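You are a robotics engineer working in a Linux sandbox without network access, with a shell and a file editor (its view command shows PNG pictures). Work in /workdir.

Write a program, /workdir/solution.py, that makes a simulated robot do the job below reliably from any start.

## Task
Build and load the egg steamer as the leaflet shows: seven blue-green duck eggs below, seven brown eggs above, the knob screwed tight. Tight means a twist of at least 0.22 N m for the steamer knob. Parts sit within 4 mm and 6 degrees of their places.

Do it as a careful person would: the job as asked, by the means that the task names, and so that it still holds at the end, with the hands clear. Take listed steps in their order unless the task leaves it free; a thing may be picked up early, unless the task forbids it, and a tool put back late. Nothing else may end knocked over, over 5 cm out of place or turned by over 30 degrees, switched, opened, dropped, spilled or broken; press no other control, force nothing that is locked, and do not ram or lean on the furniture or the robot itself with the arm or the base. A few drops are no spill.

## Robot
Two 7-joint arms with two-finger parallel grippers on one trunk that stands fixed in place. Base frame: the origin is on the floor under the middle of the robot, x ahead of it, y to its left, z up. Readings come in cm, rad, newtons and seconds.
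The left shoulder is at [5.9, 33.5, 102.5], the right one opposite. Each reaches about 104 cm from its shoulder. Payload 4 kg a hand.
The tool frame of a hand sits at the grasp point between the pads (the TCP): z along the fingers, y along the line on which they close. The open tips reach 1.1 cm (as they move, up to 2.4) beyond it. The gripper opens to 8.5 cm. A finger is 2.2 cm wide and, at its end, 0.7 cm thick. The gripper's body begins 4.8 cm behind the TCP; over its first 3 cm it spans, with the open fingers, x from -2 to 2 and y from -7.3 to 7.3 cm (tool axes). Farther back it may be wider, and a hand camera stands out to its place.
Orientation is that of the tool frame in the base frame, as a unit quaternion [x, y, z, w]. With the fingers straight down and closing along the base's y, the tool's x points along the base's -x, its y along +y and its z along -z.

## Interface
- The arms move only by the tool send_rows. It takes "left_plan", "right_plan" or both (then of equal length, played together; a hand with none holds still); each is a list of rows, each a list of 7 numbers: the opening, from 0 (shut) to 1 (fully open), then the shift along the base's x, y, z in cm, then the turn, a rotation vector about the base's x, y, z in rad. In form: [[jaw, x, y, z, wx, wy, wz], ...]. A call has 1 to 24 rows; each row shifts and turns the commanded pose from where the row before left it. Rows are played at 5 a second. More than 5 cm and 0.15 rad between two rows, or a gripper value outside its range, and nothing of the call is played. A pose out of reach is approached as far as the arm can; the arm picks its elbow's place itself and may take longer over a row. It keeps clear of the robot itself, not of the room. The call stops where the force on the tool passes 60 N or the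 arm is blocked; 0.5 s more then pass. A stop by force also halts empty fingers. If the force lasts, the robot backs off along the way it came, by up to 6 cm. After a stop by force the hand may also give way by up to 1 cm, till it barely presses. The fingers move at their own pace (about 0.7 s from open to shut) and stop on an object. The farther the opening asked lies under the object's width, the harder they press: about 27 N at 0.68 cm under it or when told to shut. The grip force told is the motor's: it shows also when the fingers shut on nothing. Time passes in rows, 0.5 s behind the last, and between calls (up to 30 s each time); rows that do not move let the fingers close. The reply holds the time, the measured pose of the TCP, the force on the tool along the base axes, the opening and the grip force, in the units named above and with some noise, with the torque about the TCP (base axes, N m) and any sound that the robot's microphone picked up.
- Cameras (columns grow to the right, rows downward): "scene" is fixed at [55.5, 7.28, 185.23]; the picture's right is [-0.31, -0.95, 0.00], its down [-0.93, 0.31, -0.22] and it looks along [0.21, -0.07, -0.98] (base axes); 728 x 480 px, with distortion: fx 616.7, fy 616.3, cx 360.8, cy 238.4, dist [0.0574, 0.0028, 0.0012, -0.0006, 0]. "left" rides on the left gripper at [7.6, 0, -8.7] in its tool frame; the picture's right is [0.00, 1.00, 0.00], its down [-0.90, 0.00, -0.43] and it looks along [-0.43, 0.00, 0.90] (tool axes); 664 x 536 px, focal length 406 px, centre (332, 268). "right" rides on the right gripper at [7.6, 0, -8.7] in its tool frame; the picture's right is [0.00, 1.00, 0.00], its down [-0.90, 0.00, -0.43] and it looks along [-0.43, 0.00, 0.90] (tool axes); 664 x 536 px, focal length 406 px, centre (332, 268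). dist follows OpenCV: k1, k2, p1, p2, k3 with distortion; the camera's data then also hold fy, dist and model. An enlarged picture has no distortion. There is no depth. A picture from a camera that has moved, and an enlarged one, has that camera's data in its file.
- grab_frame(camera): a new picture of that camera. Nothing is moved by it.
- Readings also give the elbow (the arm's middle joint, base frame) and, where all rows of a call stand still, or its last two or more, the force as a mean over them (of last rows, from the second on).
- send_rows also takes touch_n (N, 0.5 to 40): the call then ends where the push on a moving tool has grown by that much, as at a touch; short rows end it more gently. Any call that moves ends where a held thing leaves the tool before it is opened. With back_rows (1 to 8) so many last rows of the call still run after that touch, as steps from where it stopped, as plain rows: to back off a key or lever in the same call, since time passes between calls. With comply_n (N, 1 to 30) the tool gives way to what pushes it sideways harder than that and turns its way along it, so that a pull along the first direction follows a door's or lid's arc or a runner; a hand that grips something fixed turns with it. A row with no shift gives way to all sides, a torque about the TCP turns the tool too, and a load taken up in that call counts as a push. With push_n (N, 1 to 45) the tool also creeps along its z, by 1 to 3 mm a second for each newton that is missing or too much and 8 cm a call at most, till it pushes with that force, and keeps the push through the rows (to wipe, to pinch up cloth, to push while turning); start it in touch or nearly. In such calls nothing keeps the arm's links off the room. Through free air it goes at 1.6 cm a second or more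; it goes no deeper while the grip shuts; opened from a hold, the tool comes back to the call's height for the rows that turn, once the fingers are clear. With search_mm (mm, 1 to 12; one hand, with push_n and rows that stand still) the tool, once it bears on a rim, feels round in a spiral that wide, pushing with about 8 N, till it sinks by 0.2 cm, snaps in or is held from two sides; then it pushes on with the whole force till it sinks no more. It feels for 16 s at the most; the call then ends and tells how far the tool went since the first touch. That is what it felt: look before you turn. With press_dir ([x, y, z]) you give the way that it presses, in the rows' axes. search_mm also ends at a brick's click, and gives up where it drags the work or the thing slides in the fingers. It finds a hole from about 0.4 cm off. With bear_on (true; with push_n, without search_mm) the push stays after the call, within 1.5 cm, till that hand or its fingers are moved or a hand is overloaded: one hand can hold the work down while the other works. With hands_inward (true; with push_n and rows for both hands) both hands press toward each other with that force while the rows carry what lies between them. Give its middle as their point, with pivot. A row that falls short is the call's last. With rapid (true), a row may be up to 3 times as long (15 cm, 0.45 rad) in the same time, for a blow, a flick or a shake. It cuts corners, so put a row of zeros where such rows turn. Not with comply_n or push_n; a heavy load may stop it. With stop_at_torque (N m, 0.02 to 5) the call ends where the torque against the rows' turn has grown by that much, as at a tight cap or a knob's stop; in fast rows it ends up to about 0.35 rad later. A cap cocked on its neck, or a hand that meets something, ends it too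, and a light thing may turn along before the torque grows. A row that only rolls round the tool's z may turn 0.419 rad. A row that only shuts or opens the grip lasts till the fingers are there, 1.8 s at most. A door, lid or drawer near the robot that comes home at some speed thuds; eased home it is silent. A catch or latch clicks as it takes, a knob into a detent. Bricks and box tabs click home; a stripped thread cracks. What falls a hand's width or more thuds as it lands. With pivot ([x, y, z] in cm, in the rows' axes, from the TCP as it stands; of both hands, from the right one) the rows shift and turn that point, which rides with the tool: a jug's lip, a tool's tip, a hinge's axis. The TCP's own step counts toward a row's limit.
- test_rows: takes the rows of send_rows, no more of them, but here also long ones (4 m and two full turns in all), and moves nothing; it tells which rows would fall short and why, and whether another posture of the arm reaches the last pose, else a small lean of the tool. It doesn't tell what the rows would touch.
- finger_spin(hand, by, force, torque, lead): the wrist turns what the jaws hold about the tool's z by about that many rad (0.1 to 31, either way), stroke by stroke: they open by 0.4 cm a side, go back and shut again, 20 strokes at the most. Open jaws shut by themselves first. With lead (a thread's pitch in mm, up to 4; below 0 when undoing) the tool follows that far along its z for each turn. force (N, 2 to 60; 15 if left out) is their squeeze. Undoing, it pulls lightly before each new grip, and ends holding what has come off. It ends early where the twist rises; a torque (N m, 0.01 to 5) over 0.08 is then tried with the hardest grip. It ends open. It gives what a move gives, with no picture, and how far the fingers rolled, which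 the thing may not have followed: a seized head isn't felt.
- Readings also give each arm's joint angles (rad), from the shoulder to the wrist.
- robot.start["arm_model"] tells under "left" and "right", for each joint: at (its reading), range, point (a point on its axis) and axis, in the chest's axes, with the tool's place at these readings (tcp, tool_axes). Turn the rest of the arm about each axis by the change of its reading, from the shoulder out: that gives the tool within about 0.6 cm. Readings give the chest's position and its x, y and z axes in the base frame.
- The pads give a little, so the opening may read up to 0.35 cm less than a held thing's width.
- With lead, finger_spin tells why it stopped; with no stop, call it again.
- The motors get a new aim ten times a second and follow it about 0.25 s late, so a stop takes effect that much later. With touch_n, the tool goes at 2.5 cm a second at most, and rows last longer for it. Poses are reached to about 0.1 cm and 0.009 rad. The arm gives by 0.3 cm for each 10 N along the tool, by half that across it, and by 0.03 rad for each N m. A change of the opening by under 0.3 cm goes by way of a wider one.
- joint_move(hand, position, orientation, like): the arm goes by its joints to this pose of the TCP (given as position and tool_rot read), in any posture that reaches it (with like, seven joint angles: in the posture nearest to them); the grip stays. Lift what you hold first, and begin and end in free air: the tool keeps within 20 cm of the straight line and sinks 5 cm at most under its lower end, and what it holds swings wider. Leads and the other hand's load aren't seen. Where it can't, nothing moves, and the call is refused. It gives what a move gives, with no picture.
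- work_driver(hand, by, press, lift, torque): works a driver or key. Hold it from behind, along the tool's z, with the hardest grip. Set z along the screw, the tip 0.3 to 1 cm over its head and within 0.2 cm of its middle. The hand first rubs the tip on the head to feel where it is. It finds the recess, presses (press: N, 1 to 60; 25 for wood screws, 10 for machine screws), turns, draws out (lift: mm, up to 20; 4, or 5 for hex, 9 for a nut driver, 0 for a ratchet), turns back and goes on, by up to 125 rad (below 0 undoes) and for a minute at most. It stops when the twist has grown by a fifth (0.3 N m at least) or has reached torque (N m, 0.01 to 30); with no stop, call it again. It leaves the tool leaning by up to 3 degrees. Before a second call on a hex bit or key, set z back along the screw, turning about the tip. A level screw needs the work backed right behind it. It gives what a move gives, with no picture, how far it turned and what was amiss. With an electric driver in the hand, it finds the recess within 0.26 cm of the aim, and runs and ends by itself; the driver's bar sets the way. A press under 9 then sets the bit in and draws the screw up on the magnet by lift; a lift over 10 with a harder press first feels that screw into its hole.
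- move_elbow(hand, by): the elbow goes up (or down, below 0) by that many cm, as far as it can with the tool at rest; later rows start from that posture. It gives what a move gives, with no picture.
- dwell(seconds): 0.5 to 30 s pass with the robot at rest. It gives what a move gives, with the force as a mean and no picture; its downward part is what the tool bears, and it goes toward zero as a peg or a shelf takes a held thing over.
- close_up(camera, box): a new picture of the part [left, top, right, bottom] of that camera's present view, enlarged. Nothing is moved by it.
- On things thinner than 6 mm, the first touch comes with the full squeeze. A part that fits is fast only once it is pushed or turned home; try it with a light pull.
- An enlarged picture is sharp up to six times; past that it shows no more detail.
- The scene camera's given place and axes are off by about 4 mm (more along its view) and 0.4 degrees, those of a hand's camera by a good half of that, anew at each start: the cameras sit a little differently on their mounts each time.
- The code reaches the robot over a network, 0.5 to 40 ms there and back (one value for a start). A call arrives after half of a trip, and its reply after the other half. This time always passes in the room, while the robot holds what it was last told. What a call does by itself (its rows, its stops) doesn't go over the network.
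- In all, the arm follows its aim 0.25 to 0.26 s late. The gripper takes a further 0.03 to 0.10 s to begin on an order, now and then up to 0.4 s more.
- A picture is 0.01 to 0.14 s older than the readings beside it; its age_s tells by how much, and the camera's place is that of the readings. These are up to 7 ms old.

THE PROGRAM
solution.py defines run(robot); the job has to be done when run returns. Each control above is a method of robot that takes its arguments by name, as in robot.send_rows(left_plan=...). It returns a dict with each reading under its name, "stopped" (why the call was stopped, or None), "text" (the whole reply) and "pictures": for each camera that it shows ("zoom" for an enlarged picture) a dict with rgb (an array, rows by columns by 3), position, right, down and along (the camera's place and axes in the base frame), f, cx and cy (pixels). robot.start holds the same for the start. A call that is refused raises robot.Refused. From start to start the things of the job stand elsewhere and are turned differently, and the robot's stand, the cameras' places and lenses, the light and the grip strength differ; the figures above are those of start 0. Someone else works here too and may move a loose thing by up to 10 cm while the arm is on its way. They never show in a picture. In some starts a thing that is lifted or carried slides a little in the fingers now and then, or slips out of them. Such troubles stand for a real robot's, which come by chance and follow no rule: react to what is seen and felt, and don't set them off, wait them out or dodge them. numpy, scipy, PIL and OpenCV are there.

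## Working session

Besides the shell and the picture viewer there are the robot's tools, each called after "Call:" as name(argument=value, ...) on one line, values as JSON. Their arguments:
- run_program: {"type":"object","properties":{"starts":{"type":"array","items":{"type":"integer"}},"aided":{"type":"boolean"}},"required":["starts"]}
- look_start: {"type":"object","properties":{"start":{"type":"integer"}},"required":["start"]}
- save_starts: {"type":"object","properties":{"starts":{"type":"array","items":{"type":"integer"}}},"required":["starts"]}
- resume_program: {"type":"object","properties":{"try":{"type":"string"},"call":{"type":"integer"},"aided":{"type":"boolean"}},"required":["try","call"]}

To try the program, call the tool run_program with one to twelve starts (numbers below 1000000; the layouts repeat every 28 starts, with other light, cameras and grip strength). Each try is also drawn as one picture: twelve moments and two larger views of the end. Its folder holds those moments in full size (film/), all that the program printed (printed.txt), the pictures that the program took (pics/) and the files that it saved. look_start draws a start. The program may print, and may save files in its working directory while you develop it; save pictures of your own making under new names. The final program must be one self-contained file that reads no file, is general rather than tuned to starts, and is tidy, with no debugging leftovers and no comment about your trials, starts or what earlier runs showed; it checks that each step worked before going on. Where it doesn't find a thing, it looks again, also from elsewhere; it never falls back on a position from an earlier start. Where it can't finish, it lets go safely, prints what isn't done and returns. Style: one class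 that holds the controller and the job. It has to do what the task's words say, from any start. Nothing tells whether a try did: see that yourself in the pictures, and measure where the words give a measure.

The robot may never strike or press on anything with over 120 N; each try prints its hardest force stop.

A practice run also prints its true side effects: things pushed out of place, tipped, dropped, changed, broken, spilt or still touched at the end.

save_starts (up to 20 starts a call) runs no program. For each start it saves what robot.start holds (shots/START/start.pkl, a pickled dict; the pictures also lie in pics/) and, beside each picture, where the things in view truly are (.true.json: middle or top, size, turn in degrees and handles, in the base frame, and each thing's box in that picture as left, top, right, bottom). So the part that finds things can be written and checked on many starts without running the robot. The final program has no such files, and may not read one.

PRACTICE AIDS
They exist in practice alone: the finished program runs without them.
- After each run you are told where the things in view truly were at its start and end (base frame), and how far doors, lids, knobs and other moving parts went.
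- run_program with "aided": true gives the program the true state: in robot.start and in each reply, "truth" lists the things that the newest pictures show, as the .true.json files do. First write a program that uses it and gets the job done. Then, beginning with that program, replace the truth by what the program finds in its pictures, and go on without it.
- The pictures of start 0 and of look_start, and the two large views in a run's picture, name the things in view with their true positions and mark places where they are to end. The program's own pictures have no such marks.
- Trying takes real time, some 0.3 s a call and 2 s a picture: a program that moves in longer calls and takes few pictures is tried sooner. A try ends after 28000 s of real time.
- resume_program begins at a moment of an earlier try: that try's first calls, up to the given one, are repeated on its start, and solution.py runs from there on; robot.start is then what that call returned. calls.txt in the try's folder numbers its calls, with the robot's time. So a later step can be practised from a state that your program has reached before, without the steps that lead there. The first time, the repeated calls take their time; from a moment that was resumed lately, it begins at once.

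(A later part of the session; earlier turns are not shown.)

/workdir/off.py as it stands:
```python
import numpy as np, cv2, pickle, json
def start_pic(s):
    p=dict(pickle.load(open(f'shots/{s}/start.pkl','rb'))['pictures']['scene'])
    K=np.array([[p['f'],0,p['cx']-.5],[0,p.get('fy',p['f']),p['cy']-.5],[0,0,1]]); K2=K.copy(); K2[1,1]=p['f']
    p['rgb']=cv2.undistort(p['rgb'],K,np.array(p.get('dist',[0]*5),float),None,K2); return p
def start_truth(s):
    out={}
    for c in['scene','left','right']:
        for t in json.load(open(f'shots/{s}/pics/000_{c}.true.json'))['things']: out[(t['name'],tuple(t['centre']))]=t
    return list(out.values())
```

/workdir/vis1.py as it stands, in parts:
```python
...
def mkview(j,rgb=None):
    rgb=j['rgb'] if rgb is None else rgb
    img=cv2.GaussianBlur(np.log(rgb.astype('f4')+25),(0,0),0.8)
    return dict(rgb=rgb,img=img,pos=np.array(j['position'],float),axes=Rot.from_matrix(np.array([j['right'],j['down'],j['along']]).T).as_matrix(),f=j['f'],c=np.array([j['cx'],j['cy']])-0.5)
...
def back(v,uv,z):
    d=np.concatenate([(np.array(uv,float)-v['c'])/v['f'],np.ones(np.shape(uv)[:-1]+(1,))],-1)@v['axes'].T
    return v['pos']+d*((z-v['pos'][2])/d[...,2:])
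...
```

View /workdir/tmp/m1.png

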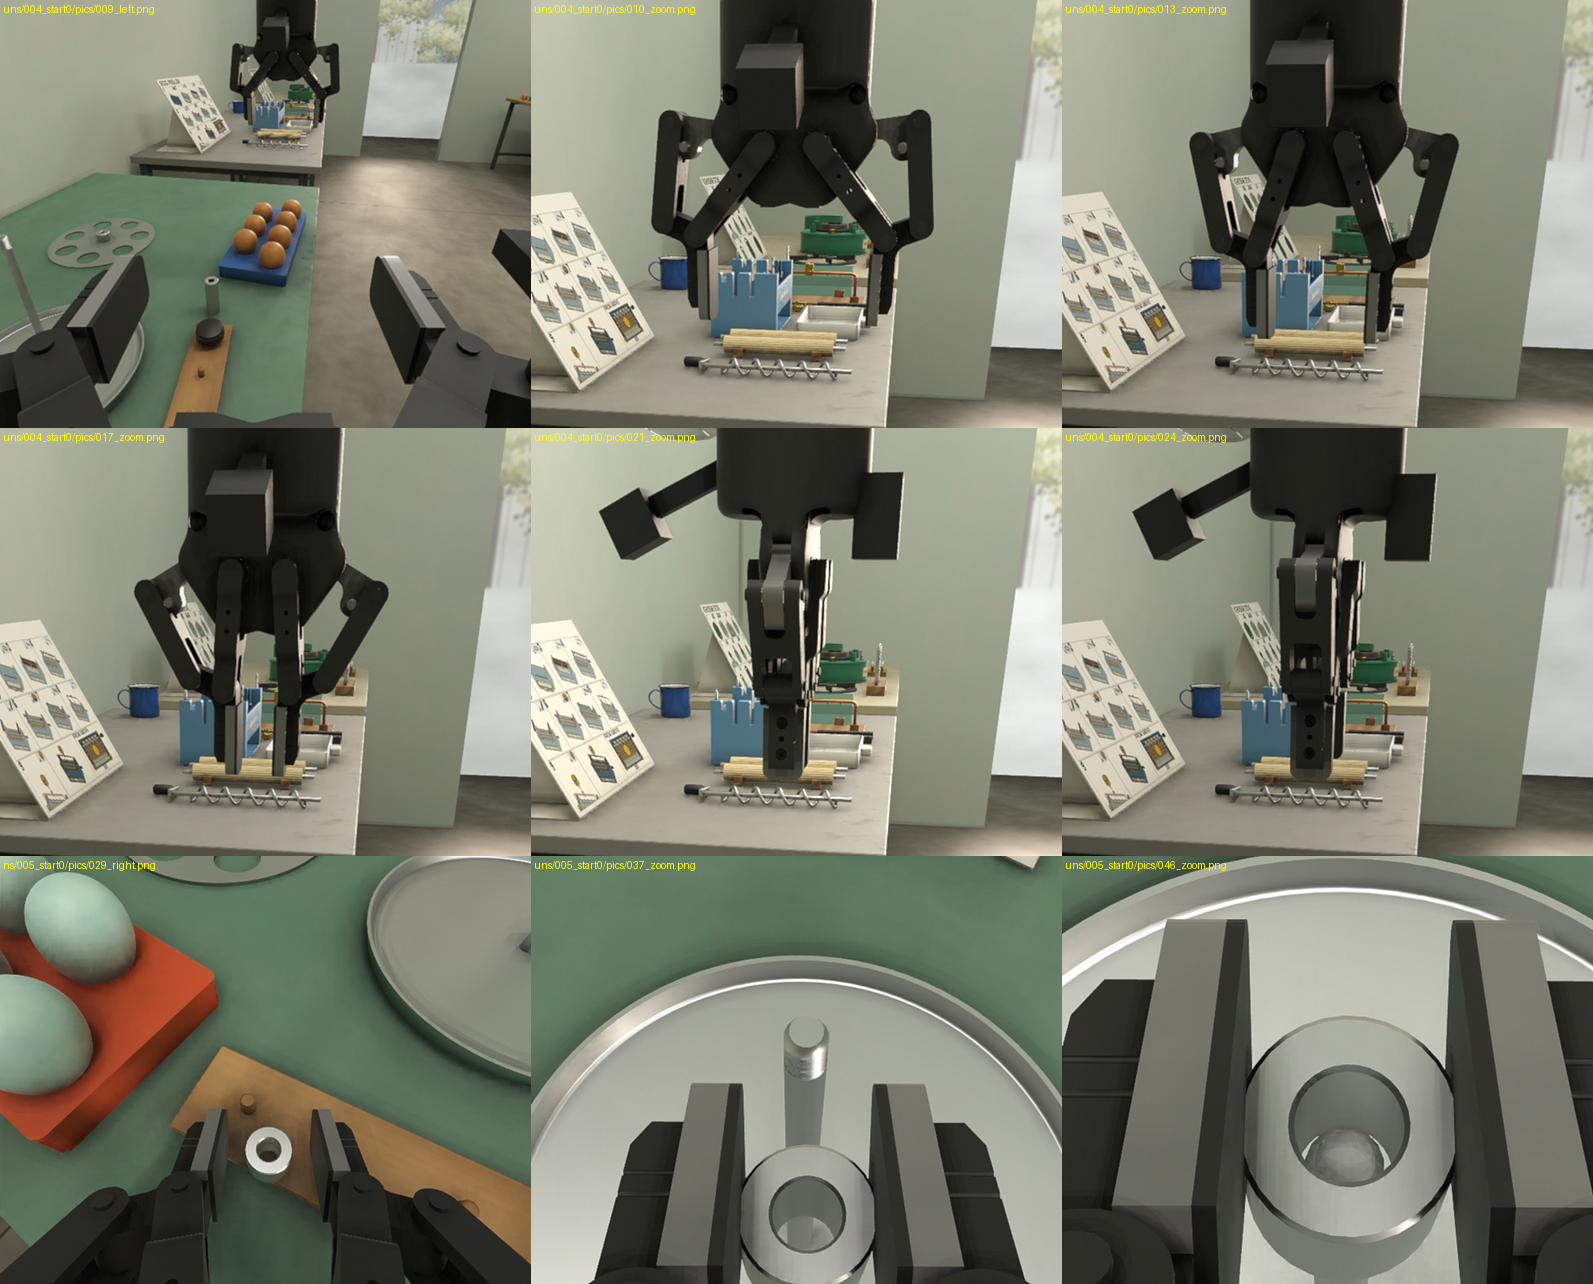

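```bash
cd /workdir; python3 -c "
from off import *
from meas import *
v=mkview(start_pic(0))
im=cv2.resize(v['rgb'][220:380,280:480],None,fx=5,fy=5,interpolation=cv2.INTER_CUBIC)
cv2.imwrite('tmp/a.png',im[...,::-1])
print(back(v,[336,329],77),back(v,[429,265],79.5))
for t in start_truth(0): print(t['name'],t['centre'],t['tilt'])
"; cat runs/007_start0/printed.txt | cut -c1-250 | tail -42
```

```text
[64.664  8.696 77.   ] [ 69.877 -10.089  79.5  ]
steamer foot [85.1, 2.9, 83.1] 0
short spacer [64.8, 8.6, 75.9] 0
duck egg [63.1, 38.2, 77.8] 90
duck egg [62.9, 32.0, 77.8] 90
duck egg [62.7, 25.8, 77.8] 90
duck egg [62.5, 19.6, 77.8] 90
duck egg [68.6, 34.9, 77.9] 90
duck egg [68.4, 28.7, 77.8] 90
duck egg [68.2, 22.5, 77.9] 90
egg plate [87.5, 29.3, 75.0] 0
long spacer [70.0, -10.2, 76.7] 0
hen egg [63.0, -20.5, 77.4] 90
hen egg [62.5, -26.7, 77.5] 90
hen egg [62.1, -32.9, 77.5] 90
hen egg [61.7, -39.1, 77.4] 90
hen egg [68.3, -24.0, 77.5] 90
grip right t=82.7 3.2 -> w 3.19 g 0.0 F [-0.1, 0.3, 0.7]
go right t=83.9 to [80.106  0.568 81.825] err [-0.086 -0.118 -0.085] 0.00 F [-0.2, -0.1, -0.5] w 3.19 g 0.1 stop None
go right t=86.7 to [ 65. -15. 100.] err [0.15 0.02 0.31] 0.59 F [0.4, 0.2, 0.4] w 8.52 g 0.0 stop None
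go right t=88.6 to [ 86.178 -26.639  92.679] err [-0.098  0.049 -0.029] 0.36 F [-0.2, 1.6, 0.8] w 8.52 g 0.1 stop None
   q right [0.077, 0.901, -0.002, 1.016, 0.0, 0.613, 0.01] [38.8, -31.13, 128.73]
go right t=92.0 to [ 86.527 -35.269  84.39 ] err [ 0.053  0.049 -0.07 ] 0.23 F [-0.1, 0.6, -0.3] w 8.52 g 0.1 stop None
   q right [-0.654, 1.361, -1.025, 1.023, 0.199, 0.503, 1.101] [38.16, -58.83, 111.83]
go right t=97.1 to [ 85.023 -18.079  84.39 ] err [ 0.007  0.209 -0.02 ] 0.14 F [-0.6, 0.6, 0.1] w 8.52 g 0.0 stop None
   q right [0.929, 1.518, 1.496, 1.103, -1.009, 0.654, -0.6] [32.16, 0.39, 104.13]
go right t=100.6 to [ 82.518 -26.959  78.981] err [0.082 0.089 0.319] 0.36 F [1.5, 2.1, 0.8] w 8.52 g 0.1 stop None
   q right [0.086, 1.147, 0.019, 1.691, 0.01, -0.915, -0.023] [44.16, -30.04, 119.88]
right [ 98.158 -25.73   74.018  -0.028  -0.107  -0.39   -0.275] [-0.139 -0.269 -0.304] 0.1113240196516126 1.0
go right t=106.1 to [ 55. -30. 100.] err [-0.06 -0.11  0.02] 0.37 F [0.3, 0.7, -1.0] w 8.52 g 0.1 stop None
go left t=108.2 to [75.599 29.924 92.679] err [ 0.201  0.046 -0.069] 0.14 F [0.1, -0.5, -1.3] w 8.51 g 0.1 stop None
   q left [0.028, 0.667, -0.016, 1.496, 0.009, 0.368, 0.005] [31.9, 32.97, 135.6]
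go left t=110.7 to [74.743 21.329 84.39 ] err [-0.053  0.131  0.18 ] 0.46 F [0.9, 0.2, 0.1] w 8.51 g 0.0 stop None
   q left [1.044, 1.211, 1.079, 1.564, -0.347, 0.248, -0.934] [26.23, -0.95, 116.8]
go left t=114.4 to [75.646 38.561 84.39 ] err [-0.046 -0.261 -0.2  ] 0.44 F [-0.2, -0.4, 0.0] w 8.51 g 0.1 stop None
   q left [-0.18, 0.983, 0.386, 1.531, 1.433, -1.045, -0.857] [40.66, 39.76, 125.83]
go left t=117.4 to [71.93  30.116 78.981] err [0.48  0.834 2.719] 2.83 F [3.8, 8.6, 31.3] w 8.51 g 0.0 stop None
   q left [0.12, 1.014, 0.166, 2.063, 0.094, -1.115, -0.143] [41.41, 29.02, 124.69]
left [87.611 29.301 73.979  0.358  0.146  0.186 -0.218] [-0.263  0.154 -0.114] 0.1287177274619426 1.0
go left t=121.6 to [87.611 29.301 80.   ] err [-0.754 -0.915 -2.589] 2.27 F [-3.0, 0.1, 3.8] w 4.09 g 0.2 stop None
go left t=122.8 to [87.611 29.301 76.   ] err [-0.489 -0.756  1.325] 1.63 F [1.2, 1.0, 0.9] w 4.09 g 0.0 stop stopped in row 3 (left hand): the force on the tool changed by as much as was asked; the commanded pose now lies on the row's line, as far a
grip left t=124.3 0 -> w 0.02 g 17.6 F [1.6, -0.6, 0.9]
go left t=125.3 to [87.611 29.301 79.   ] err [-0.013  0.028  0.036] 0.40 F [-0.2, -0.6, 0.1] w 0.02 g 17.8 stop None
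[-0.6, 0.7, -0.4] [0.03, 0.02, -0.04]
   T {'name': 'steamer foot', 'centre': [85.1, 2.9, 83.1], 'size': [20.4, 20.4, 18.3], 'yaw': -99.0, 'tilt': 0, 'foot_top_z': [74.0, 92.3]}
   T {'name': 'short spacer', 'centre': [85.1, 3.0, 75.9], 'size': [1.9, 1.9, 2.2], 'yaw': -93.0, 'tilt': 0, 'foot_top_z': [74.8, 77.0]}
   T {'name': 'egg plate', 'centre': [92.2, 28.4, 75.0], 'size': [19.6, 19.6, 2.0], 'yaw': 9.0, 'tilt': 0, 'foot_top_z': [74.0, 76.0]}
go left t=128.7 to [87.611 29.301 96.   ] err [ 0.049  0.016 -0.093] 0.43 F [0.3, -0.2, -0.5] w 0.02 g 17.9 stop None
go left t=131.4 to [85.1   2.92 95.3 ] err [ 0.113 -0.002  0.175] 0.46 F [-0.3, 0.2, 0.1] w 0.02 g 18.4 stop None
   q left [0.339, 0.852, -0.047, 1.218, 0.188, 0.159, -0.162] [35.73, 23.03, 130.22]
go left t=132.2 to [85.1   2.92 95.3 ] err [-0.107 -0.107 -0.135] 0.36 F [-1.1, -0.4, 0.6] w 0.02 g 18.1 stop None
   T {'name': 'steamer foot', 'centre': [85.1, 2.9, 83.1], 'size': [20.4, 20.4, 18.3], 'yaw': -99.0, 'tilt': 0, 'foot_top_z': [74.0, 92.3]}
   T {'name': 'egg plate', 'centre': [92.2, 28.4, 75.0], 'size': [19.6, 19.6, 2.0], 'yaw': 9.0, 'tilt': 0, 'foot_top_z': [74.0, 76.0]}
go left t=134.2 to [85.1   2.92 92.3 ] err [-0.148  0.051  1.525] 0.34 F [0.1, -0.2, 0.7] w 0.02 g 17.0 stop stopped in row 7 (left hand): the force on the tool changed by as much as was asked; the commanded pose now lies on the row's line, as far al
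151.4 None [84.3   3.56 94.62]
   T {'name': 'steamer foot', 'centre': [85.1, 2.9, 83.1], 'size': [20.4, 20.4, 18.3], 'yaw': -99.0, 'tilt': 0, 'foot_top_z': [74.0, 92.3]}
   T {'name': 'egg plate', 'centre': [92.2, 28.4, 75.0], 'size': [19.6, 19.6, 2.0], 'yaw': 9.0, 'tilt': 0, 'foot_top_z': [74.0, 76.0]}
```

View /workdir/tmp/a.png

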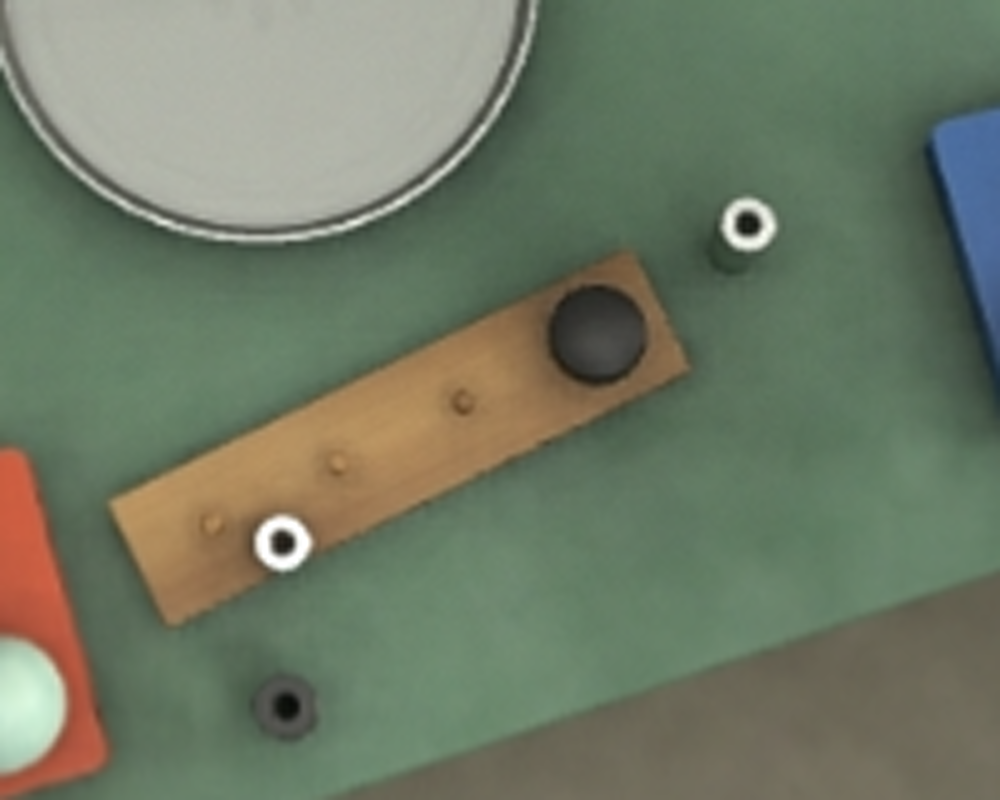

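```bash
cd /workdir; python3 -c "
from off import *
from meas import *
v=mkview(start_pic(0))
print(back(v,[280+286/5-.5,220+706/5-.5],78.5),back(v,[399.1,286.3],76.6),back(v,[280+283/5-.5,220+542/5-.5],77),back(v,[280+748/5-.5,220+224/5-.5],79.5))
"
cat > mech.py <<'EOF'
import numpy as np, time
from scipy.spatial.transform import Rotation
np.set_printoptions(precision=2,suppress=True,linewidth=170)
UP=np.array([0,0,1.])
def turn(v): return Rotation.from_rotvec(v).as_matrix()
def rotvec(m): return Rotation.from_matrix(m).as_rotvec()
def frame(az,tilt):
    a,t=np.radians([az,tilt]); ca,sa,ct,st=np.cos(a),np.sin(a),np.cos(t),np.sin(t)
    return np.array([[ca*ct,sa*ct,st],[sa,-ca,0],[ca*st,sa*st,-ct]]).T
def at(p,R,d=0.): return np.array(p,float)-R[:,2]*d,R
def swung(pose,c,deg,rise=0.):
    Q=turn(UP*np.radians(deg)); c=np.r_[c[:2],0]
    return c+Q@(pose[0]-c)+UP*rise,Q@pose[1]
class M:
    def __init__(s,robot):
        s.robot=robot; s.state=dict(robot.start)
        s.aim={h:s.pose(h) for h in('left','right')}; s.jaw={h:(0 if s.state[h+'_grip_force']>3 else min(8.5,s.state[h+'_gripper_width'])) for h in s.aim}
    def call(s,name,**kw):
        r=getattr(s.robot,name)(**kw); s.state.update(r); return r
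    def pose(s,h): return np.array(s.state[h+'_position']),Rotation.from_quat(s.state[h+'_tool_rot']).as_matrix()
    def rows(s,h,path,step,ease):
        path=[s.aim[h],*path]
        turns=[rotvec(b[1]@a[1].T) for a,b in zip(path,path[1:])]
        cost=np.r_[0,np.cumsum([max(np.linalg.norm(b[0]-a[0])/step,np.linalg.norm(w)/min(.14,.07*step),1e-6) for a,b,w in zip(path,path[1:],turns)])]
        n=1
        while True:
            k=np.arange(n); pace=np.minimum(1,np.minimum((k+1)/2,.15*2.**(n-1-k))) if ease else np.ones(n)
            if pace.sum()>=cost[-1]: break
            n+=1
        rows=[]; last=path[0]; poses=[last]
        for u in np.cumsum(pace)/pace.sum()*cost[-1]:
            i=min(np.searchsorted(cost,u)-1,len(turns)-1); f=(u-cost[i])/(cost[i+1]-cost[i])
            p=path[i][0]+f*(path[i+1][0]-path[i][0]),turn(f*turns[i])@path[i][1]
            rows.append([s.jaw[h]/8.5,*map(float,p[0]-last[0]),*map(float,rotvec(p[1]@last[1].T))]); last=p; poses.append(p)
        return rows,poses
    def move(s,h,*path,step=4.,jaw=None,**kw):
        if jaw is not None: s.jaw[h]=jaw
        rows,poses=s.rows(h,path,step,'touch_n' not in kw)
        for k in range(0,len(rows),24):
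            r=s.call('send_rows',**{h+'_plan':rows[k:k+24]},**kw)
            if r['stopped']: break
        p,R=s.pose(h)
        print(f"  mv {h[0]} t={r['t']} n={len(rows)} to {path[-1][0]} err {p-path[-1][0]} {np.degrees(np.linalg.norm(rotvec(R@path[-1][1].T))):.2f} F {r[h+'_wrist_force']} w {r[h+'_gripper_width']} g {r[h+'_grip_force']}",(r['stopped'] or '')[:90],s.sound(r))
        s.aim[h]=(p,R) if r['stopped'] else path[-1]
        return r['stopped']
    def sound(s,r): return [l for l in r['text'].split('\n') if not l.startswith(('t:','left_','right_','chest','stopped','truth'))]
    def grip(s,h,w):
        s.jaw[h]=w; r=s.call('send_rows',**{h+'_plan':[[w/8.5,0,0,0,0,0,0]]})
        print(f"  grip {h[0]} t={r['t']} {w} -> w {r[h+'_gripper_width']} g {r[h+'_grip_force']} F {r[h+'_wrist_force']}",s.sound(r))
    def truth(s,*names):
        r=s.call('grab_frame',camera='scene'); T=r['truth']
        for t in T:
            if any(n in t['name'] for n in names): print('   T',t['name'],t['centre'],'yaw',t['yaw'],'tilt',t['tilt'])
        return T
    def pic(s,h,box=None):
        return s.call('grab_frame',camera=h) if box is None else s.call('close_up',camera=h,box=box)
    def q(s,h): print('   q',h,s.state[h+'_joint angles'],s.state[h+'_elbow'])
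    def az(s,h,p): return np.degrees(np.arctan2(p[1]-(33.5 if h=='left' else -33.5),p[0]-5.9))
    def park(s,h): s.move(h,at([48,36*(1 if h=='left' else -1),102],frame(0,25)),jaw=8.5)
    def start(s):
        for h,sg in(('left',1),('right',-1)):
            s.move(h,at([47,28*sg,106],frame(90*sg,0)),at([48,36*sg,102],frame(0,25))); s.q(h)
    def thread(s,h,g,az,d,width,below,seat,rod,azp=None,tilt=52):
        """g grip point; below: part's bottom under the grip point"""
        R=frame(az,tilt); g=np.array(g,float)
        s.move(h,at([g[0],g[1],98],R,d),at(g+[0,0,5],R,d),jaw=width+1.6)
        s.move(h,at(g,R,d),step=.5,touch_n=4); s.grip(h,width-.8)
        s.move(h,at(g+[0,0,3],R,d),step=1.5); r=s.call('dwell',seconds=1); print('   weight',r[h+'_wrist_force'],r[h+'_wrist_torque'])
        R2=frame(s.az(h,rod) if azp is None else azp,tilt); top=np.r_[rod,92.3+below]
        s.move(h,at([g[0],g[1],top[2]+3],R,d),at(top+[0,0,3],R2,d),at(top+[0,0,.6],R2,d)); s.q(h)
        s.pic(h,[232,150,432,311])
        if s.move(h,at(top-[0,0,1.5],R2,d),step=.3,touch_n=2):
            r=s.call('send_rows',**{h+'_plan':[[s.jaw[h]/8.5,0,0,0,0,0,0]]*3},push_n=4,search_mm=3,press_dir=[0,0,-1]); print('   search',r['t'],r['stopped'],s.pose(h)[0],s.sound(r)); s.aim[h]=s.pose(h)
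        p,R2=s.aim[h]; p=p+d*R2[:,2]
        if p[2]>top[2]-.5: raise SystemError('no bore')
        if p[2]>seat+below-.5: s.move(h,at([p[0],p[1],seat+below-.6],R2,d),step=.5,touch_n=4)
        print('   bottom at',(s.pose(h)[0]+d*R2[:,2])[2]-below)
        s.pic(h); s.grip(h,width+1.4)
        p,R=s.aim[h]; s.move(h,(p-R[:,2]*7,R),(np.r_[(p-R[:,2]*14)[:2],max(98,p[2]+9)],R))
    def egg(s,h,c,dia,rod,beta,z,last=False,tilt=35,d=1.0,azp=0):
        R=frame(azp,tilt); g=np.array(c)+[0,0,.3]
        s.move(h,at(g+[-3,0,14],R,d),at(g-R[:,2]*5,R,d),jaw=dia+.6)
        s.move(h,at(g,R,d),step=.5,touch_n=3); s.pic(h); s.grip(h,dia-.5)
        R2=frame(beta,tilt); hole=np.r_[rod-6.75*np.array([np.cos(np.radians(beta)),np.sin(np.radians(beta))]),z+.3]
        s.move(h,at(g+[0,0,2],R,d),at([g[0],g[1],z+9],R,d),at(hole+[0,0,8]-R2[:,2]*1,R2,d),at(hole+[0,0,4],R2,d)); s.pic(h)
        s.move(h,at(hole+[0,0,.6],R2,d),step=1.5)
        if not last:
            a=s.aim[h]; s.move(h,*[swung(a,rod,k*51.43/8) for k in range(1,9)],step=1.5)
        p,R=s.aim[h]; s.move(h,(p-[0,0,1.5],R),step=.15,touch_n=1.5); print('   egg z',(s.pose(h)[0]+d*R[:,2])[2]-.3); s.q(h)
        s.grip(h,dia+.4)
        p,R=s.aim[h]; s.move(h,(p-R[:,2]*3,R),(p-R[:,2]*7+[0,0,4],R),step=2.5)
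EOF
cat > e2.py <<'EOF'
def run(robot):
    m=M(robot); rod=np.array([85.1,2.92]); t0=time.time()
    m.start()
    m.thread('left',[64.8,8.6,77.0],-22,1.2,1.88,2.2,74.8,rod)
    m.truth('short','foot')
    m.thread('left',[87.55,29.3,76.0],-3,1.3,2.58,2.0,77.0,rod)
    T=m.truth('plate','foot')
    m.pic('left')
    yaw=np.degrees(0.355)-17.7   # a hole's bearing after the carry
    beta=(yaw+180+46+25.7)%51.43-46-25.7
    print('beta',beta)
    E=[t['centre'] for t in T if t['name']=='duck egg']; E.sort(key=lambda c:(c[0]>65.5,c[1]))
    for k,c in enumerate(E[:3]):
        m.egg('left',c,4.7,rod,beta,78.95,last=k==6,azp=-2)
        m.truth('plate','duck')
    print(time.time()-t0)
EOF
cat mech.py e2.py > solution.py
```

```text
[59.416 10.2   78.5  ] [68.329 -4.232 76.6  ] [64.839  8.621 77.   ] [ 69.988 -10.147  79.5  ]
```

Call:
run_program(starts=[0], aided=true)

```text
start 0: the program ran to its end; ended at 101 s after 69 calls; force stops 0; side effects: none; picture: runs/008_start0/film.png
truly, at the start (base frame, cm): steamer foot middle [85.1, 2.9, 83.1], turned -99.0 degrees; short spacer middle [64.8, 8.6, 75.9], turned -87.0 degrees; duck egg middle [63.1, 38.2, 77.8], turned 7.0 degrees; duck egg middle [62.9, 32.0, 77.8], turned -11.0 degrees; duck egg middle [62.7, 25.8, 77.8], turned 7.0 degrees; duck egg middle [62.5, 19.6, 77.8], turned 22.0 degrees; duck egg middle [68.6, 34.9, 77.9], turned 5.0 degrees; duck egg middle [68.4, 28.7, 77.8], turned 178.0 degrees; duck egg middle [68.2, 22.5, 77.9], turned -8.0 degrees; egg plate middle [87.5, 29.3, 75.0], turned 8.0 degrees; long spacer middle [70.0, -10.2, 76.7], turned 82.0 degrees; hen egg middle [63.0, -20.5, 77.4], turned 86.0 degrees; hen egg middle [62.5, -26.7, 77.5], turned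 -47.0 degrees; hen egg middle [62.1, -32.9, 77.5], turned 39.0 degrees; hen egg middle [61.7, -39.1, 77.4], turned -151.0 degrees; hen egg middle [68.3, -24.0, 77.5], turned 16.0 degrees
truly, at the end (base frame, cm): steamer foot middle [85.1, 2.9, 83.1], turned -99.0 degrees; short spacer middle [64.8, 8.6, 75.9], turned -87.0 degrees; duck egg middle [63.1, 38.2, 77.8], turned 7.0 degrees; duck egg middle [62.9, 32.0, 77.8], turned -11.0 degrees; duck egg middle [62.7, 25.8, 77.8], turned 7.0 degrees; duck egg middle [62.5, 19.6, 77.8], turned 22.0 degrees; duck egg middle [68.6, 34.9, 77.9], turned 5.0 degrees; duck egg middle [68.4, 28.7, 77.8], turned 178.0 degrees; duck egg middle [68.2, 22.5, 77.9], turned -8.0 degrees; egg plate middle [87.5, 29.3, 75.0], turned 8.0 degrees; long spacer middle [70.0, -10.2, 76.7], turned 82.0 degrees; hen egg middle [63.0, -20.5, 77.4], turned 86.0 degrees; hen egg middle [62.5, -26.7, 77.5], turned -47.0 degrees; hen egg middle [62.1, -32.9, 77.5], turned 39.0 degrees; hen egg middle [61.7, -39.1, 77.4], turned -151.0 degrees; hen egg middle [68.3, -24.0, 77.5], turned 16.0 degrees
75.0] yaw 8.0 tilt 0
  mv l t=86.2 n=15 to [59.46 32.12 83.01] err [-46.94  14.31  39.24] 151.76 F [0.8, -0.4, -0.9] w 5.33 g 0.0  ['left hand out of reach, approached as far as the arm can: row 3 (row 3: joint 6, 7 at its end (1 is at the shoulder); short by 1.0 cm and 0.017 rad)', "left joints allow a turn about the tool's z of: [0.0, -6.283]"]
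  mv l t=88.9 n=11 to [62.33 32.02 78.92] err [-47.02  14.33  39.17] 151.90 F [-1.0, -0.4, 0.4] w 5.33 g 0.0  ["left joints allow a turn about the tool's z of: [0.524, -6.283]"]
  grip l t=90.3 4.2 -> w 4.25 g 0.0 F [0.0, -0.2, -0.2] ["left joints allow a turn about the tool's z of: [0.524, -6.283]"]
  mv l t=91.8 n=14 to [78.36  5.79 84.07] err [-63.14  40.52  39.47] 131.66 F [-0.1, 0.1, 0.3] w 4.25 g 0.1  ['left hand out of reach, approached as far as the arm can: row 3 (row 3: joint 6, 7 at its end (1 is at the shoulder); short by 4.1 cm and 0.0 rad)', "left joints allow a turn about the tool's z of: [0.0, -6.283]"]
  mv l t=93.4 n=5 to [78.36  5.79 80.67] err [-63.04  40.58  39.49] 131.62 F [-0.3, -0.3, -0.8] w 4.25 g 0.1  ["left joints allow a turn about the tool's z of: [0.349, -6.283]"]
  mv l t=96.2 n=11 to [78.65 -0.56 80.67] err [-63.01  40.53  39.55] 131.60 F [0.1, -0.4, 0.7] w 4.25 g 0.0  ["left joints allow a turn about the tool's z of: [1.745, -5.061]"]
  mv l t=98.7 n=10 to [78.65 -0.56 79.17] err [-63.    40.55  39.62] 131.60 F [-0.4, -0.2, 0.1] w 4.25 g 0.1  ["left joints allow a turn about the tool's z of: [1.92, -5.061]"]
   egg z 117.67084795571101
   q left [-2.644, 0.564, -2.67, 1.703, 0.208, 1.915, 1.759] [-14.44, 42.05, 138.17]
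  grip l t=99.7 5.1000000000000005 -> w 5.12 g 0.1 F [-0.7, 1.5, 0.6] ["left joints allow a turn about the tool's z of: [1.92, -5.061]"]
  mv l t=101.1 n=7 to [75.12 -2.46 88.9 ] err [-61.64  41.24  34.51] 131.57 F [-0.3, -0.4, 0.3] w 5.12 g 0.0  ['left hand out of reach, approached as far as the arm can: row 3 (row 3: joint 6 at its end (1 is at the shoulder); short by 0.6 cm and 0.0 rad)', "left joints allow a turn about the tool's z of: [1.047, -5.061]"]
   T duck egg [63.1, 38.2, 77.8] yaw 7.0 tilt 90
   T duck egg [62.9, 32.0, 77.8] yaw -11.0 tilt 90
   T duck egg [62.7, 25.8, 77.8] yaw 7.0 tilt 90
   T duck egg [62.5, 19.6, 77.8] yaw 22.0 tilt 90
   T duck egg [68.6, 34.9, 77.9] yaw 5.0 tilt 90
   T duck egg [68.4, 28.7, 77.8] yaw 178.0 tilt 90
   T duck egg [68.2, 22.5, 77.9] yaw -8.0 tilt 90
   T egg plate [87.5, 29.3, 75.0] yaw 8.0 tilt 0
121.17721891403198
```

```bash
cd /workdir; head -14 runs/008_start0/printed.txt | cut -c1-420
```

```text
  mv l t=3.9 n=26 to [ 48.  36. 102.] err [ -2.29 -10.57   3.77] 112.49 F [0.6, 0.6, -0.3] w 8.51 g 0.1  ["left joints allow a turn about the tool's z of: [0.0, -6.283]"]
   q left [-0.497, 1.103, -2.087, 1.539, 1.072, 2.042, 3.061] [38.03, 51.96, 121.83]
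  mv r t=7.7 n=26 to [ 48. -36. 102.] err [-2.18 10.88  4.4 ] 112.83 F [-0.1, -0.6, 0.2] w 8.53 g 0.1  ["right joints allow a turn about the tool's z of: [6.283, 0.0]"]
   q right [-0.49, 1.089, -2.084, 1.52, 1.068, 2.044, 3.065] [38.12, -51.6, 122.47]
  mv l t=9.2 n=15 to [63.92  8.95 82.74] err [-16.8   14.08  22.69] 134.93 F [-0.1, 0.3, 0.1] w 3.44 g 0.0  ['left hand out of reach, approached as far as the arm can: row 2 (row 2: joint 6, 7 at its end (1 is at the shoulder); short by 2.9 cm and 0.052 rad)', "left joints allow a turn about the tool's z of: [0.0, -6.283]"]
  mv l t=11.7 n=10 to [63.92  8.95 77.74] err [-16.9   14.17  22.71] 134.89 F [0.8, 0.5, -1.0] w 3.44 g 0.1  ["left joints allow a turn about the tool's z of: [0.0, -6.283]"]
  grip l t=12.9 1.0799999999999998 -> w 1.05 g 0.0 F [0.3, -0.3, 0.2] ["left joints allow a turn about the tool's z of: [0.0, -6.283]"]
  mv l t=14.4 n=5 to [63.92  8.95 80.74] err [-16.9   14.18  22.85] 134.99 F [-0.4, 0.2, -0.1] w 1.05 g 0.0  ["left joints allow a turn about the tool's z of: [0.0, -6.283]"]
   weight [0.1, -0.8, -0.5] [-0.02, 0.0, -0.01]
  mv l t=16.9 n=13 to [84.22  3.26 95.84] err [-37.39  19.87  10.56] 134.58 F [0.3, 0.3, 0.7] w 1.05 g 0.1  ['left hand out of reach, approached as far as the arm can: row 2 (row 2: joint 6, 7 at its end (1 is at the shoulder); short by 3.0 cm and 0.0 rad)', "left joints allow a turn about the tool's z of: [0.0, -6.283]"]
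   q left [-0.433, 1.108, -2.107, 1.518, 1.129, 2.051, 3.061] [39.46, 50.02, 121.89]
  mv l t=18.9 n=7 to [84.22  3.26 93.74] err [-37.34  19.83  10.51] 134.66 F [-0.2, 0.0, -0.6] w 1.05 g 0.0  ["left joints allow a turn about the tool's z of: [0.0, -6.283]"]
  mv l t=26.8 n=34 to [84.22  3.26 77.14] err [-37.29  19.96  10.42] 134.66 F [-0.3, 0.6, -0.1] w 1.05 g 0.1  ["left joints allow a turn about the tool's z of: [0.175, -6.283]"]
   bottom at 84.62120622960921
```

```bash
cd /workdir; python3 - <<'EOF'
s=open('mech.py').read()
s=s.replace("frame(90*sg,0)","frame(-90*sg,0)")
s=s.replace("        s.aim[h]=(p,R) if r['stopped']","        if not r['stopped'] and np.linalg.norm(p-path[-1][0])>1.5: raise SystemError('off')\n        s.aim[h]=(p,R) if r['stopped']")
s=s.replace("'stopped','truth'))","'stopped','truth','left joints','right joints'))")
open('mech.py','w').write(s)
EOF
cat mech.py e2.py > solution.py
```

```text
(no output)
```

Call:
run_program(starts=[0], aided=true)

```text
start 0: the program ran to its end; ended at 133 s after 69 calls; force stops 0; side effects: none; picture: runs/009_start0/film.png
truly, at the start (base frame, cm): steamer foot middle [85.1, 2.9, 83.1], turned -99.0 degrees; short spacer middle [64.8, 8.6, 75.9], turned -87.0 degrees; duck egg middle [63.1, 38.2, 77.8], turned 7.0 degrees; duck egg middle [62.9, 32.0, 77.8], turned -11.0 degrees; duck egg middle [62.7, 25.8, 77.8], turned 7.0 degrees; duck egg middle [62.5, 19.6, 77.8], turned 22.0 degrees; duck egg middle [68.6, 34.9, 77.9], turned 5.0 degrees; duck egg middle [68.4, 28.7, 77.8], turned 178.0 degrees; duck egg middle [68.2, 22.5, 77.9], turned -8.0 degrees; egg plate middle [87.5, 29.3, 75.0], turned 8.0 degrees; long spacer middle [70.0, -10.2, 76.7], turned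 82.0 degrees; hen egg middle [63.0, -20.5, 77.4], turned 86.0 degrees; hen egg middle [62.5, -26.7, 77.5], turned -47.0 degrees; hen egg middle [62.1, -32.9, 77.5], turned 39.0 degrees; hen egg middle [61.7, -39.1, 77.4], turned -151.0 degrees; hen egg middle [68.3, -24.0, 77.5], turned 16.0 degrees
truly, at the end (base frame, cm): steamer foot middle [85.2, 3.0, 83.1], turned -98.0 degrees; duck egg middle [63.2, 38.2, 77.8], turned 127.0 degrees; duck egg middle [79.2, -0.2, 78.7], turned -145.0 degrees; duck egg middle [84.0, -3.7, 78.4], turned 108.0 degrees; duck egg middle [89.7, -2.1, 78.5], turned 35.0 degrees; duck egg middle [68.6, 34.9, 77.9], turned 57.0 degrees; duck egg middle [68.5, 28.7, 77.8], turned -18.0 degrees; duck egg middle [68.3, 22.6, 77.9], turned -49.0 degrees; egg plate middle [85.2, 3.1, 78.0], turned 144.0 degrees; long spacer middle [70.0, -10.2, 76.7], turned 82.0 degrees; hen egg middle [63.0, -20.5, 77.4], turned 86.0 degrees; hen egg middle [62.5, -26.7, 77.5], turned -47.0 degrees; hen egg middle [62.1, -32.9, 77.5], turned 39.0 degrees; hen egg middle [61.7, -39.1, 77.4], turned -151.0 degrees; hen egg middle [68.3, -24.0, 77.5], turned 16.0 degrees; hen egg middle [67.9, -30.2, 77.4], turned 176.0 degrees
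 to [78.65 -0.56 80.67] err [-0.15  0.09  0.04] 0.20 F [-1.5, -0.3, 0.2] w 4.66 g 12.7  []
  mv l t=110.2 n=10 to [78.65 -0.56 79.17] err [-0.12  0.09  1.54] 0.20 F [-2.5, -0.4, -0.7] w 4.66 g 13.0 stopped in row 2 (left hand): the force on the tool changed by as much as was asked; the c []
   egg z 79.590847955711
   q left [0.782, 1.311, 0.637, 0.576, -0.063, 1.044, -1.152] [35.23, 4.78, 113.17]
  grip l t=111.2 5.1000000000000005 -> w 5.08 g 0.1 F [-0.6, -0.1, -0.3] []
  mv l t=113.1 n=7 to [74.98 -2.37 90.43] err [0.18 0.01 0.1 ] 0.00 F [1.4, -0.8, -0.2] w 5.08 g 0.1  []
   T duck egg [63.2, 38.3, 77.8] yaw 101.0 tilt 90
   T duck egg [63.0, 32.1, 77.8] yaw -158.0 tilt 89
   T duck egg [79.1, -0.1, 78.5] yaw 25.0 tilt 90
   T duck egg [83.9, -3.6, 78.4] yaw -1.0 tilt 89
   T duck egg [68.7, 35.0, 77.9] yaw 46.0 tilt 90
   T duck egg [68.5, 28.8, 77.8] yaw -46.0 tilt 90
   T duck egg [68.3, 22.6, 77.9] yaw -51.0 tilt 90
   T egg plate [85.2, 3.1, 78.0] yaw 92.0 tilt 3
  mv l t=116.9 n=15 to [59.46 32.12 83.01] err [ 0.18 -0.09  0.06] 0.29 F [-0.4, -0.1, 0.3] w 5.27 g 0.0  []
  mv l t=119.6 n=11 to [62.33 32.02 78.92] err [ 0.11 -0.04  0.02] 0.29 F [0.2, -1.9, 0.2] w 5.24 g 0.0  []
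  grip l t=120.6 4.2 -> w 4.63 g 11.9 F [1.1, 1.2, -0.2] []
  mv l t=124.0 n=14 to [78.36  5.79 84.07] err [ 0.19 -0.02  0.14] 0.43 F [-0.2, -0.8, -1.2] w 4.63 g 12.3  []
  mv l t=125.6 n=5 to [78.36  5.79 80.67] err [0.13 0.1  0.  ] 0.43 F [0.1, -0.4, 0.0] w 4.63 g 12.1  []
  mv l t=128.3 n=11 to [78.65 -0.56 80.67] err [0.18 0.17 0.04] 0.33 F [0.1, 0.1, -0.8] w 4.63 g 12.1  []
  mv l t=130.4 n=10 to [78.65 -0.56 79.17] err [0.09 0.16 0.71] 0.28 F [-0.3, -1.1, -0.1] w 4.63 g 12.0 stopped in row 7 (left hand): the force on the tool changed by as much as was asked; the c []
   egg z 78.760847955711
   q left [0.768, 1.328, 0.609, 0.548, -0.033, 1.054, -1.164] [36.12, 4.92, 112.03]
  grip l t=131.3 5.1000000000000005 -> w 5.15 g 0.1 F [0.3, -0.3, -0.1] []
  mv l t=133.3 n=7 to [75.22 -2.34 89.61] err [-0.03 -0.1   0.09] 0.00 F [0.0, -0.3, -0.3] w 5.15 g 0.1  []
   T duck egg [63.2, 38.2, 77.8] yaw 127.0 tilt 92
   T duck egg [79.2, -0.2, 78.7] yaw -145.0 tilt 90
   T duck egg [84.0, -3.7, 78.4] yaw 108.0 tilt 93
   T duck egg [89.7, -2.1, 78.5] yaw 35.0 tilt 88
   T duck egg [68.6, 34.9, 77.9] yaw 57.0 tilt 90
   T duck egg [68.5, 28.7, 77.8] yaw -18.0 tilt 90
   T duck egg [68.3, 22.6, 77.9] yaw -49.0 tilt 90
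   T egg plate [85.2, 3.1, 78.0] yaw 144.0 tilt 3
204.34021854400635
```

```bash
cd /workdir; cat runs/009_start0/printed.txt | cut -c1-200
```

```text
  mv l t=6.4 n=26 to [ 48.  36. 102.] err [-0.02  0.07  0.08] 0.18 F [0.6, 0.6, -0.3] w 8.51 g 0.1  []
   q left [-0.204, 0.028, -0.098, 2.019, -0.066, 0.658, 0.154] [7.13, 33.97, 144.56]
  mv r t=12.7 n=26 to [ 48. -36. 102.] err [-0.04 -0.03  0.07] 0.27 F [0.5, 0.4, 0.7] w 8.53 g 0.0  []
   q right [-0.291, 0.031, -0.185, 2.018, -0.07, 0.66, 0.157] [7.12, -33.8, 144.29]
  mv l t=16.2 n=15 to [63.92  8.95 82.74] err [ 0.09 -0.01 -0.09] 0.21 F [0.2, 0.0, 0.0] w 3.43 g 0.0  []
  mv l t=18.8 n=10 to [63.92  8.95 77.74] err [-0.09 -0.01 -0.01] 0.10 F [-0.4, 0.4, -0.3] w 3.43 g 0.2  []
  grip l t=19.9 1.0799999999999998 -> w 1.75 g 17.4 F [0.5, 0.0, -0.3] []
  mv l t=21.5 n=5 to [63.92  8.95 80.74] err [-0.09 -0.03  0.08] 0.10 F [-0.2, -0.5, 0.1] w 1.75 g 18.1  []
   weight [-0.4, 0.1, -0.3] [-0.01, -0.01, 0.02]
  mv l t=26.2 n=13 to [84.22  3.26 95.84] err [-0.12  0.08  0.03] 0.45 F [0.6, 0.1, -0.5] w 1.75 g 17.9  []
   q left [0.318, 0.857, -0.08, 1.216, 0.215, 0.171, -0.161] [36.29, 23.49, 129.95]
  mv l t=28.2 n=7 to [84.22  3.26 93.74] err [ 0.01 -0.04  0.05] 0.45 F [-0.4, -0.3, -0.1] w 1.75 g 17.7  []
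  mv l t=36.3 n=34 to [84.22  3.26 77.14] err [-0.02 -0.06  0.56] 0.29 F [0.7, 0.6, 1.1] w 1.75 g 18.4 stopped in row 10 (left hand): the force on the tool changed by as much as was asked; the  []
   bottom at 74.76120622960921
  grip l t=37.4 3.28 -> w 3.28 g 0.2 F [0.0, 0.8, 0.7] []
  mv l t=39.7 n=9 to [73.93  7.19 98.  ] err [-0.15  0.18 -0.09] 0.00 F [0.2, 0.5, -1.1] w 3.28 g 0.1  []
   T steamer foot [85.1, 2.9, 83.1] yaw -99.0 tilt 0
   T short spacer [85.1, 2.9, 75.9] yaw -87.0 tilt 0
  mv l t=43.1 n=14 to [86.53 29.35 81.8 ] err [ 0.02 -0.01 -0.08] 0.35 F [0.3, -0.3, -0.1] w 4.19 g 0.0  []
  mv l t=45.7 n=10 to [86.53 29.35 76.8 ] err [-0.04  0.06 -0.07] 0.21 F [-1.0, 0.7, -0.3] w 4.19 g 0.1  []
  grip l t=47.3 1.78 -> w 2.57 g 26.1 F [0.8, 0.0, 0.4] []
  mv l t=48.9 n=5 to [86.53 29.35 79.8 ] err [0.   0.04 0.03] 0.30 F [0.1, -0.3, -0.9] w 2.57 g 26.4  []
   weight [0.1, 0.1, -1.7] [0.02, 0.01, -0.01]
  mv l t=54.0 n=15 to [84.14  3.29 95.7 ] err [-0.03  0.05  0.01] 0.55 F [0.1, 0.2, -1.6] w 2.57 g 26.3  []
   q left [0.34, 0.855, -0.042, 1.23, 0.162, 0.145, -0.141] [36.09, 23.12, 130.03]
  mv l t=55.5 n=7 to [84.14  3.29 93.6 ] err [0.08 0.13 1.45] 0.55 F [0.0, 0.7, -1.8] w 2.57 g 26.0 stopped in row 4 (left hand): the force on the tool changed by as much as was asked; the c []
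   search 68.0 None [84.17  3.4  87.02] []
  mv l t=72.0 n=16 to [84.17  3.4  79.2 ] err [0.06 0.02 0.56] 0.00 F [-0.4, -0.1, -0.4] w 2.41 g 23.2 stopped in row 16 (left hand): the force on the tool changed by as much as was asked; the  []
   bottom at 76.9643640864073
  grip l t=73.0 3.98 -> w 3.96 g 0.0 F [0.4, 0.4, 0.0] []
  mv l t=75.2 n=8 to [73.88  7.35 98.  ] err [-0.1  -0.05 -0.04] 0.00 F [0.5, 0.6, 0.0] w 3.96 g 0.0  []
   T steamer foot [85.2, 3.0, 83.1] yaw -98.0 tilt 0
   T egg plate [85.2, 3.0, 78.0] yaw 1.0 tilt 0
beta -23.07999827285577
  mv l t=77.8 n=10 to [59.06 19.72 83.01] err [-0.14 -0.04  0.06] 0.12 F [-0.5, 0.1, 0.3] w 5.36 g 0.0  []
  mv l t=80.9 n=11 to [61.93 19.62 78.92] err [-0.23 -0.11  0.21] 0.08 F [-0.2, -0.4, -0.2] w 5.36 g 0.0 stopped in row 11 (left hand): the force on the tool changed by as much as was asked; the  []
  grip l t=81.9 4.2 -> w 4.69 g 13.2 F [-0.2, -0.2, -0.3] []
  mv l t=85.0 n=12 to [78.36  5.79 84.07] err [-0.01  0.09  0.  ] 0.43 F [-0.4, 0.9, 0.5] w 4.69 g 13.1  []
  mv l t=86.6 n=5 to [78.36  5.79 80.67] err [0.03 0.07 0.29] 0.22 F [-1.9, 0.7, 2.9] w 4.69 g 13.5  []
  mv l t=89.5 n=11 to [78.65 -0.56 80.67] err [-0.09  0.1  -0.04] 0.44 F [-0.6, 0.0, -1.8] w 4.69 g 12.9  []
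  mv l t=91.5 n=10 to [78.65 -0.56 79.17] err [-0.08 -0.02  0.79] 0.34 F [-1.6, -1.0, -0.8] w 4.69 g 12.9 stopped in row 7 (left hand): the force on the tool changed by as much as was asked; the c []
   egg z 78.840847955711
   q left [0.789, 1.325, 0.679, 0.578, -0.117, 1.035, -1.129] [35.3, 4.27, 112.45]
  grip l t=92.5 5.1000000000000005 -> w 5.19 g 0.0 F [-0.1, 0.2, -0.5] []
  mv l t=94.4 n=7 to [75.04 -2.47 89.7 ] err [0.   0.13 0.1 ] 0.36 F [-0.4, -0.4, 0.6] w 5.19 g 0.0  []
   T duck egg [63.1, 38.2, 77.9] yaw -172.0 tilt 90
   T duck egg [62.9, 32.0, 77.8] yaw -85.0 tilt 90
   T duck egg [62.7, 25.8, 77.8] yaw -119.0 tilt 89
   T duck egg [79.2, -0.2, 78.4] yaw -108.0 tilt 90
   T duck egg [68.6, 34.9, 77.9] yaw 46.0 tilt 90
   T duck egg [68.4, 28.7, 77.8] yaw -178.0 tilt 90
   T duck egg [68.2, 22.5, 77.9] yaw -73.0 tilt 90
   T egg plate [85.2, 3.1, 78.0] yaw 41.0 tilt 3
  mv l t=97.9 n=14 to [59.26 25.92 83.01] err [ 0.08  0.13 -0.16] 0.37 F [0.9, -0.4, 0.5] w 5.37 g 0.0  []
  mv l t=100.7 n=11 to [62.13 25.82 78.92] err [-0.46  0.04  0.67] 0.49 F [0.5, -0.1, 0.2] w 5.37 g 0.0 stopped in row 11 (left hand): the force on the tool changed by as much as was asked; the  []
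  grip l t=101.7 4.2 -> w 4.66 g 13.4 F [-1.0, 0.5, -0.3] []
  mv l t=104.9 n=13 to [78.36  5.79 84.07] err [0.06 0.01 0.04] 0.57 F [-0.6, -0.8, -0.3] w 4.66 g 12.8  []
  mv l t=106.5 n=5 to [78.36  5.79 80.67] err [-0.04  0.14  0.24] 0.60 F [-2.9, 2.5, 3.9] w 4.66 g 12.4  []
  mv l t=109.2 n=11 to [78.65 -0.56 80.67] err [-0.15  0.09  0.04] 0.20 F [-1.5, -0.3, 0.2] w 4.66 g 12.7  []
  mv l t=110.2 n=10 to [78.65 -0.56 79.17] err [-0.12  0.09  1.54] 0.20 F [-2.5, -0.4, -0.7] w 4.66 g 13.0 stopped in row 2 (left hand): the force on the tool changed by as much as was asked; the c []
   egg z 79.590847955711
   q left [0.782, 1.311, 0.637, 0.576, -0.063, 1.044, -1.152] [35.23, 4.78, 113.17]
  grip l t=111.2 5.1000000000000005 -> w 5.08 g 0.1 F [-0.6, -0.1, -0.3] []
  mv l t=113.1 n=7 to [74.98 -2.37 90.43] err [0.18 0.01 0.1 ] 0.00 F [1.4, -0.8, -0.2] w 5.08 g 0.1  []
   T duck egg [63.2, 38.3, 77.8] yaw 101.0 tilt 90
   T duck egg [63.0, 32.1, 77.8] yaw -158.0 tilt 89
   T duck egg [79.1, -0.1, 78.5] yaw 25.0 tilt 90
   T duck egg [83.9, -3.6, 78.4] yaw -1.0 tilt 89
   T duck egg [68.7, 35.0, 77.9] yaw 46.0 tilt 90
   T duck egg [68.5, 28.8, 77.8] yaw -46.0 tilt 90
   T duck egg [68.3, 22.6, 77.9] yaw -51.0 tilt 90
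   T egg plate [85.2, 3.1, 78.0] yaw 92.0 tilt 3
  mv l t=116.9 n=15 to [59.46 32.12 83.01] err [ 0.18 -0.09  0.06] 0.29 F [-0.4, -0.1, 0.3] w 5.27 g 0.0  []
  mv l t=119.6 n=11 to [62.33 32.02 78.92] err [ 0.11 -0.04  0.02] 0.29 F [0.2, -1.9, 0.2] w 5.24 g 0.0  []
  grip l t=120.6 4.2 -> w 4.63 g 11.9 F [1.1, 1.2, -0.2] []
  mv l t=124.0 n=14 to [78.36  5.79 84.07] err [ 0.19 -0.02  0.14] 0.43 F [-0.2, -0.8, -1.2] w 4.63 g 12.3  []
  mv l t=125.6 n=5 to [78.36  5.79 80.67] err [0.13 0.1  0.  ] 0.43 F [0.1, -0.4, 0.0] w 4.63 g 12.1  []
  mv l t=128.3 n=11 to [78.65 -0.56 80.67] err [0.18 0.17 0.04] 0.33 F [0.1, 0.1, -0.8] w 4.63 g 12.1  []
  mv l t=130.4 n=10 to [78.65 -0.56 79.17] err [0.09 0.16 0.71] 0.28 F [-0.3, -1.1, -0.1] w 4.63 g 12.0 stopped in row 7 (left hand): the force on the tool changed by as much as was asked; the c []
   egg z 78.760847955711
   q left [0.768, 1.328, 0.609, 0.548, -0.033, 1.054, -1.164] [36.12, 4.92, 112.03]
  grip l t=131.3 5.1000000000000005 -> w 5.15 g 0.1 F [0.3, -0.3, -0.1] []
  mv l t=133.3 n=7 to [75.22 -2.34 89.61] err [-0.03 -0.1   0.09] 0.00 F [0.0, -0.3, -0.3] w 5.15 g 0.1  []
   T duck egg [63.2, 38.2, 77.8] yaw 127.0 tilt 92
   T duck egg [79.2, -0.2, 78.7] yaw -145.0 tilt 90
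   T duck egg [84.0, -3.7, 78.4] yaw 108.0 tilt 93
   T duck egg [89.7, -2.1, 78.5] yaw 35.0 tilt 88
   T duck egg [68.6, 34.9, 77.9] yaw 57.0 tilt 90
   T duck egg [68.5, 28.7, 77.8] yaw -18.0 tilt 90
   T duck egg [68.3, 22.6, 77.9] yaw -49.0 tilt 90
   T egg plate [85.2, 3.1, 78.0] yaw 144.0 tilt 3
204.34021854400635
```

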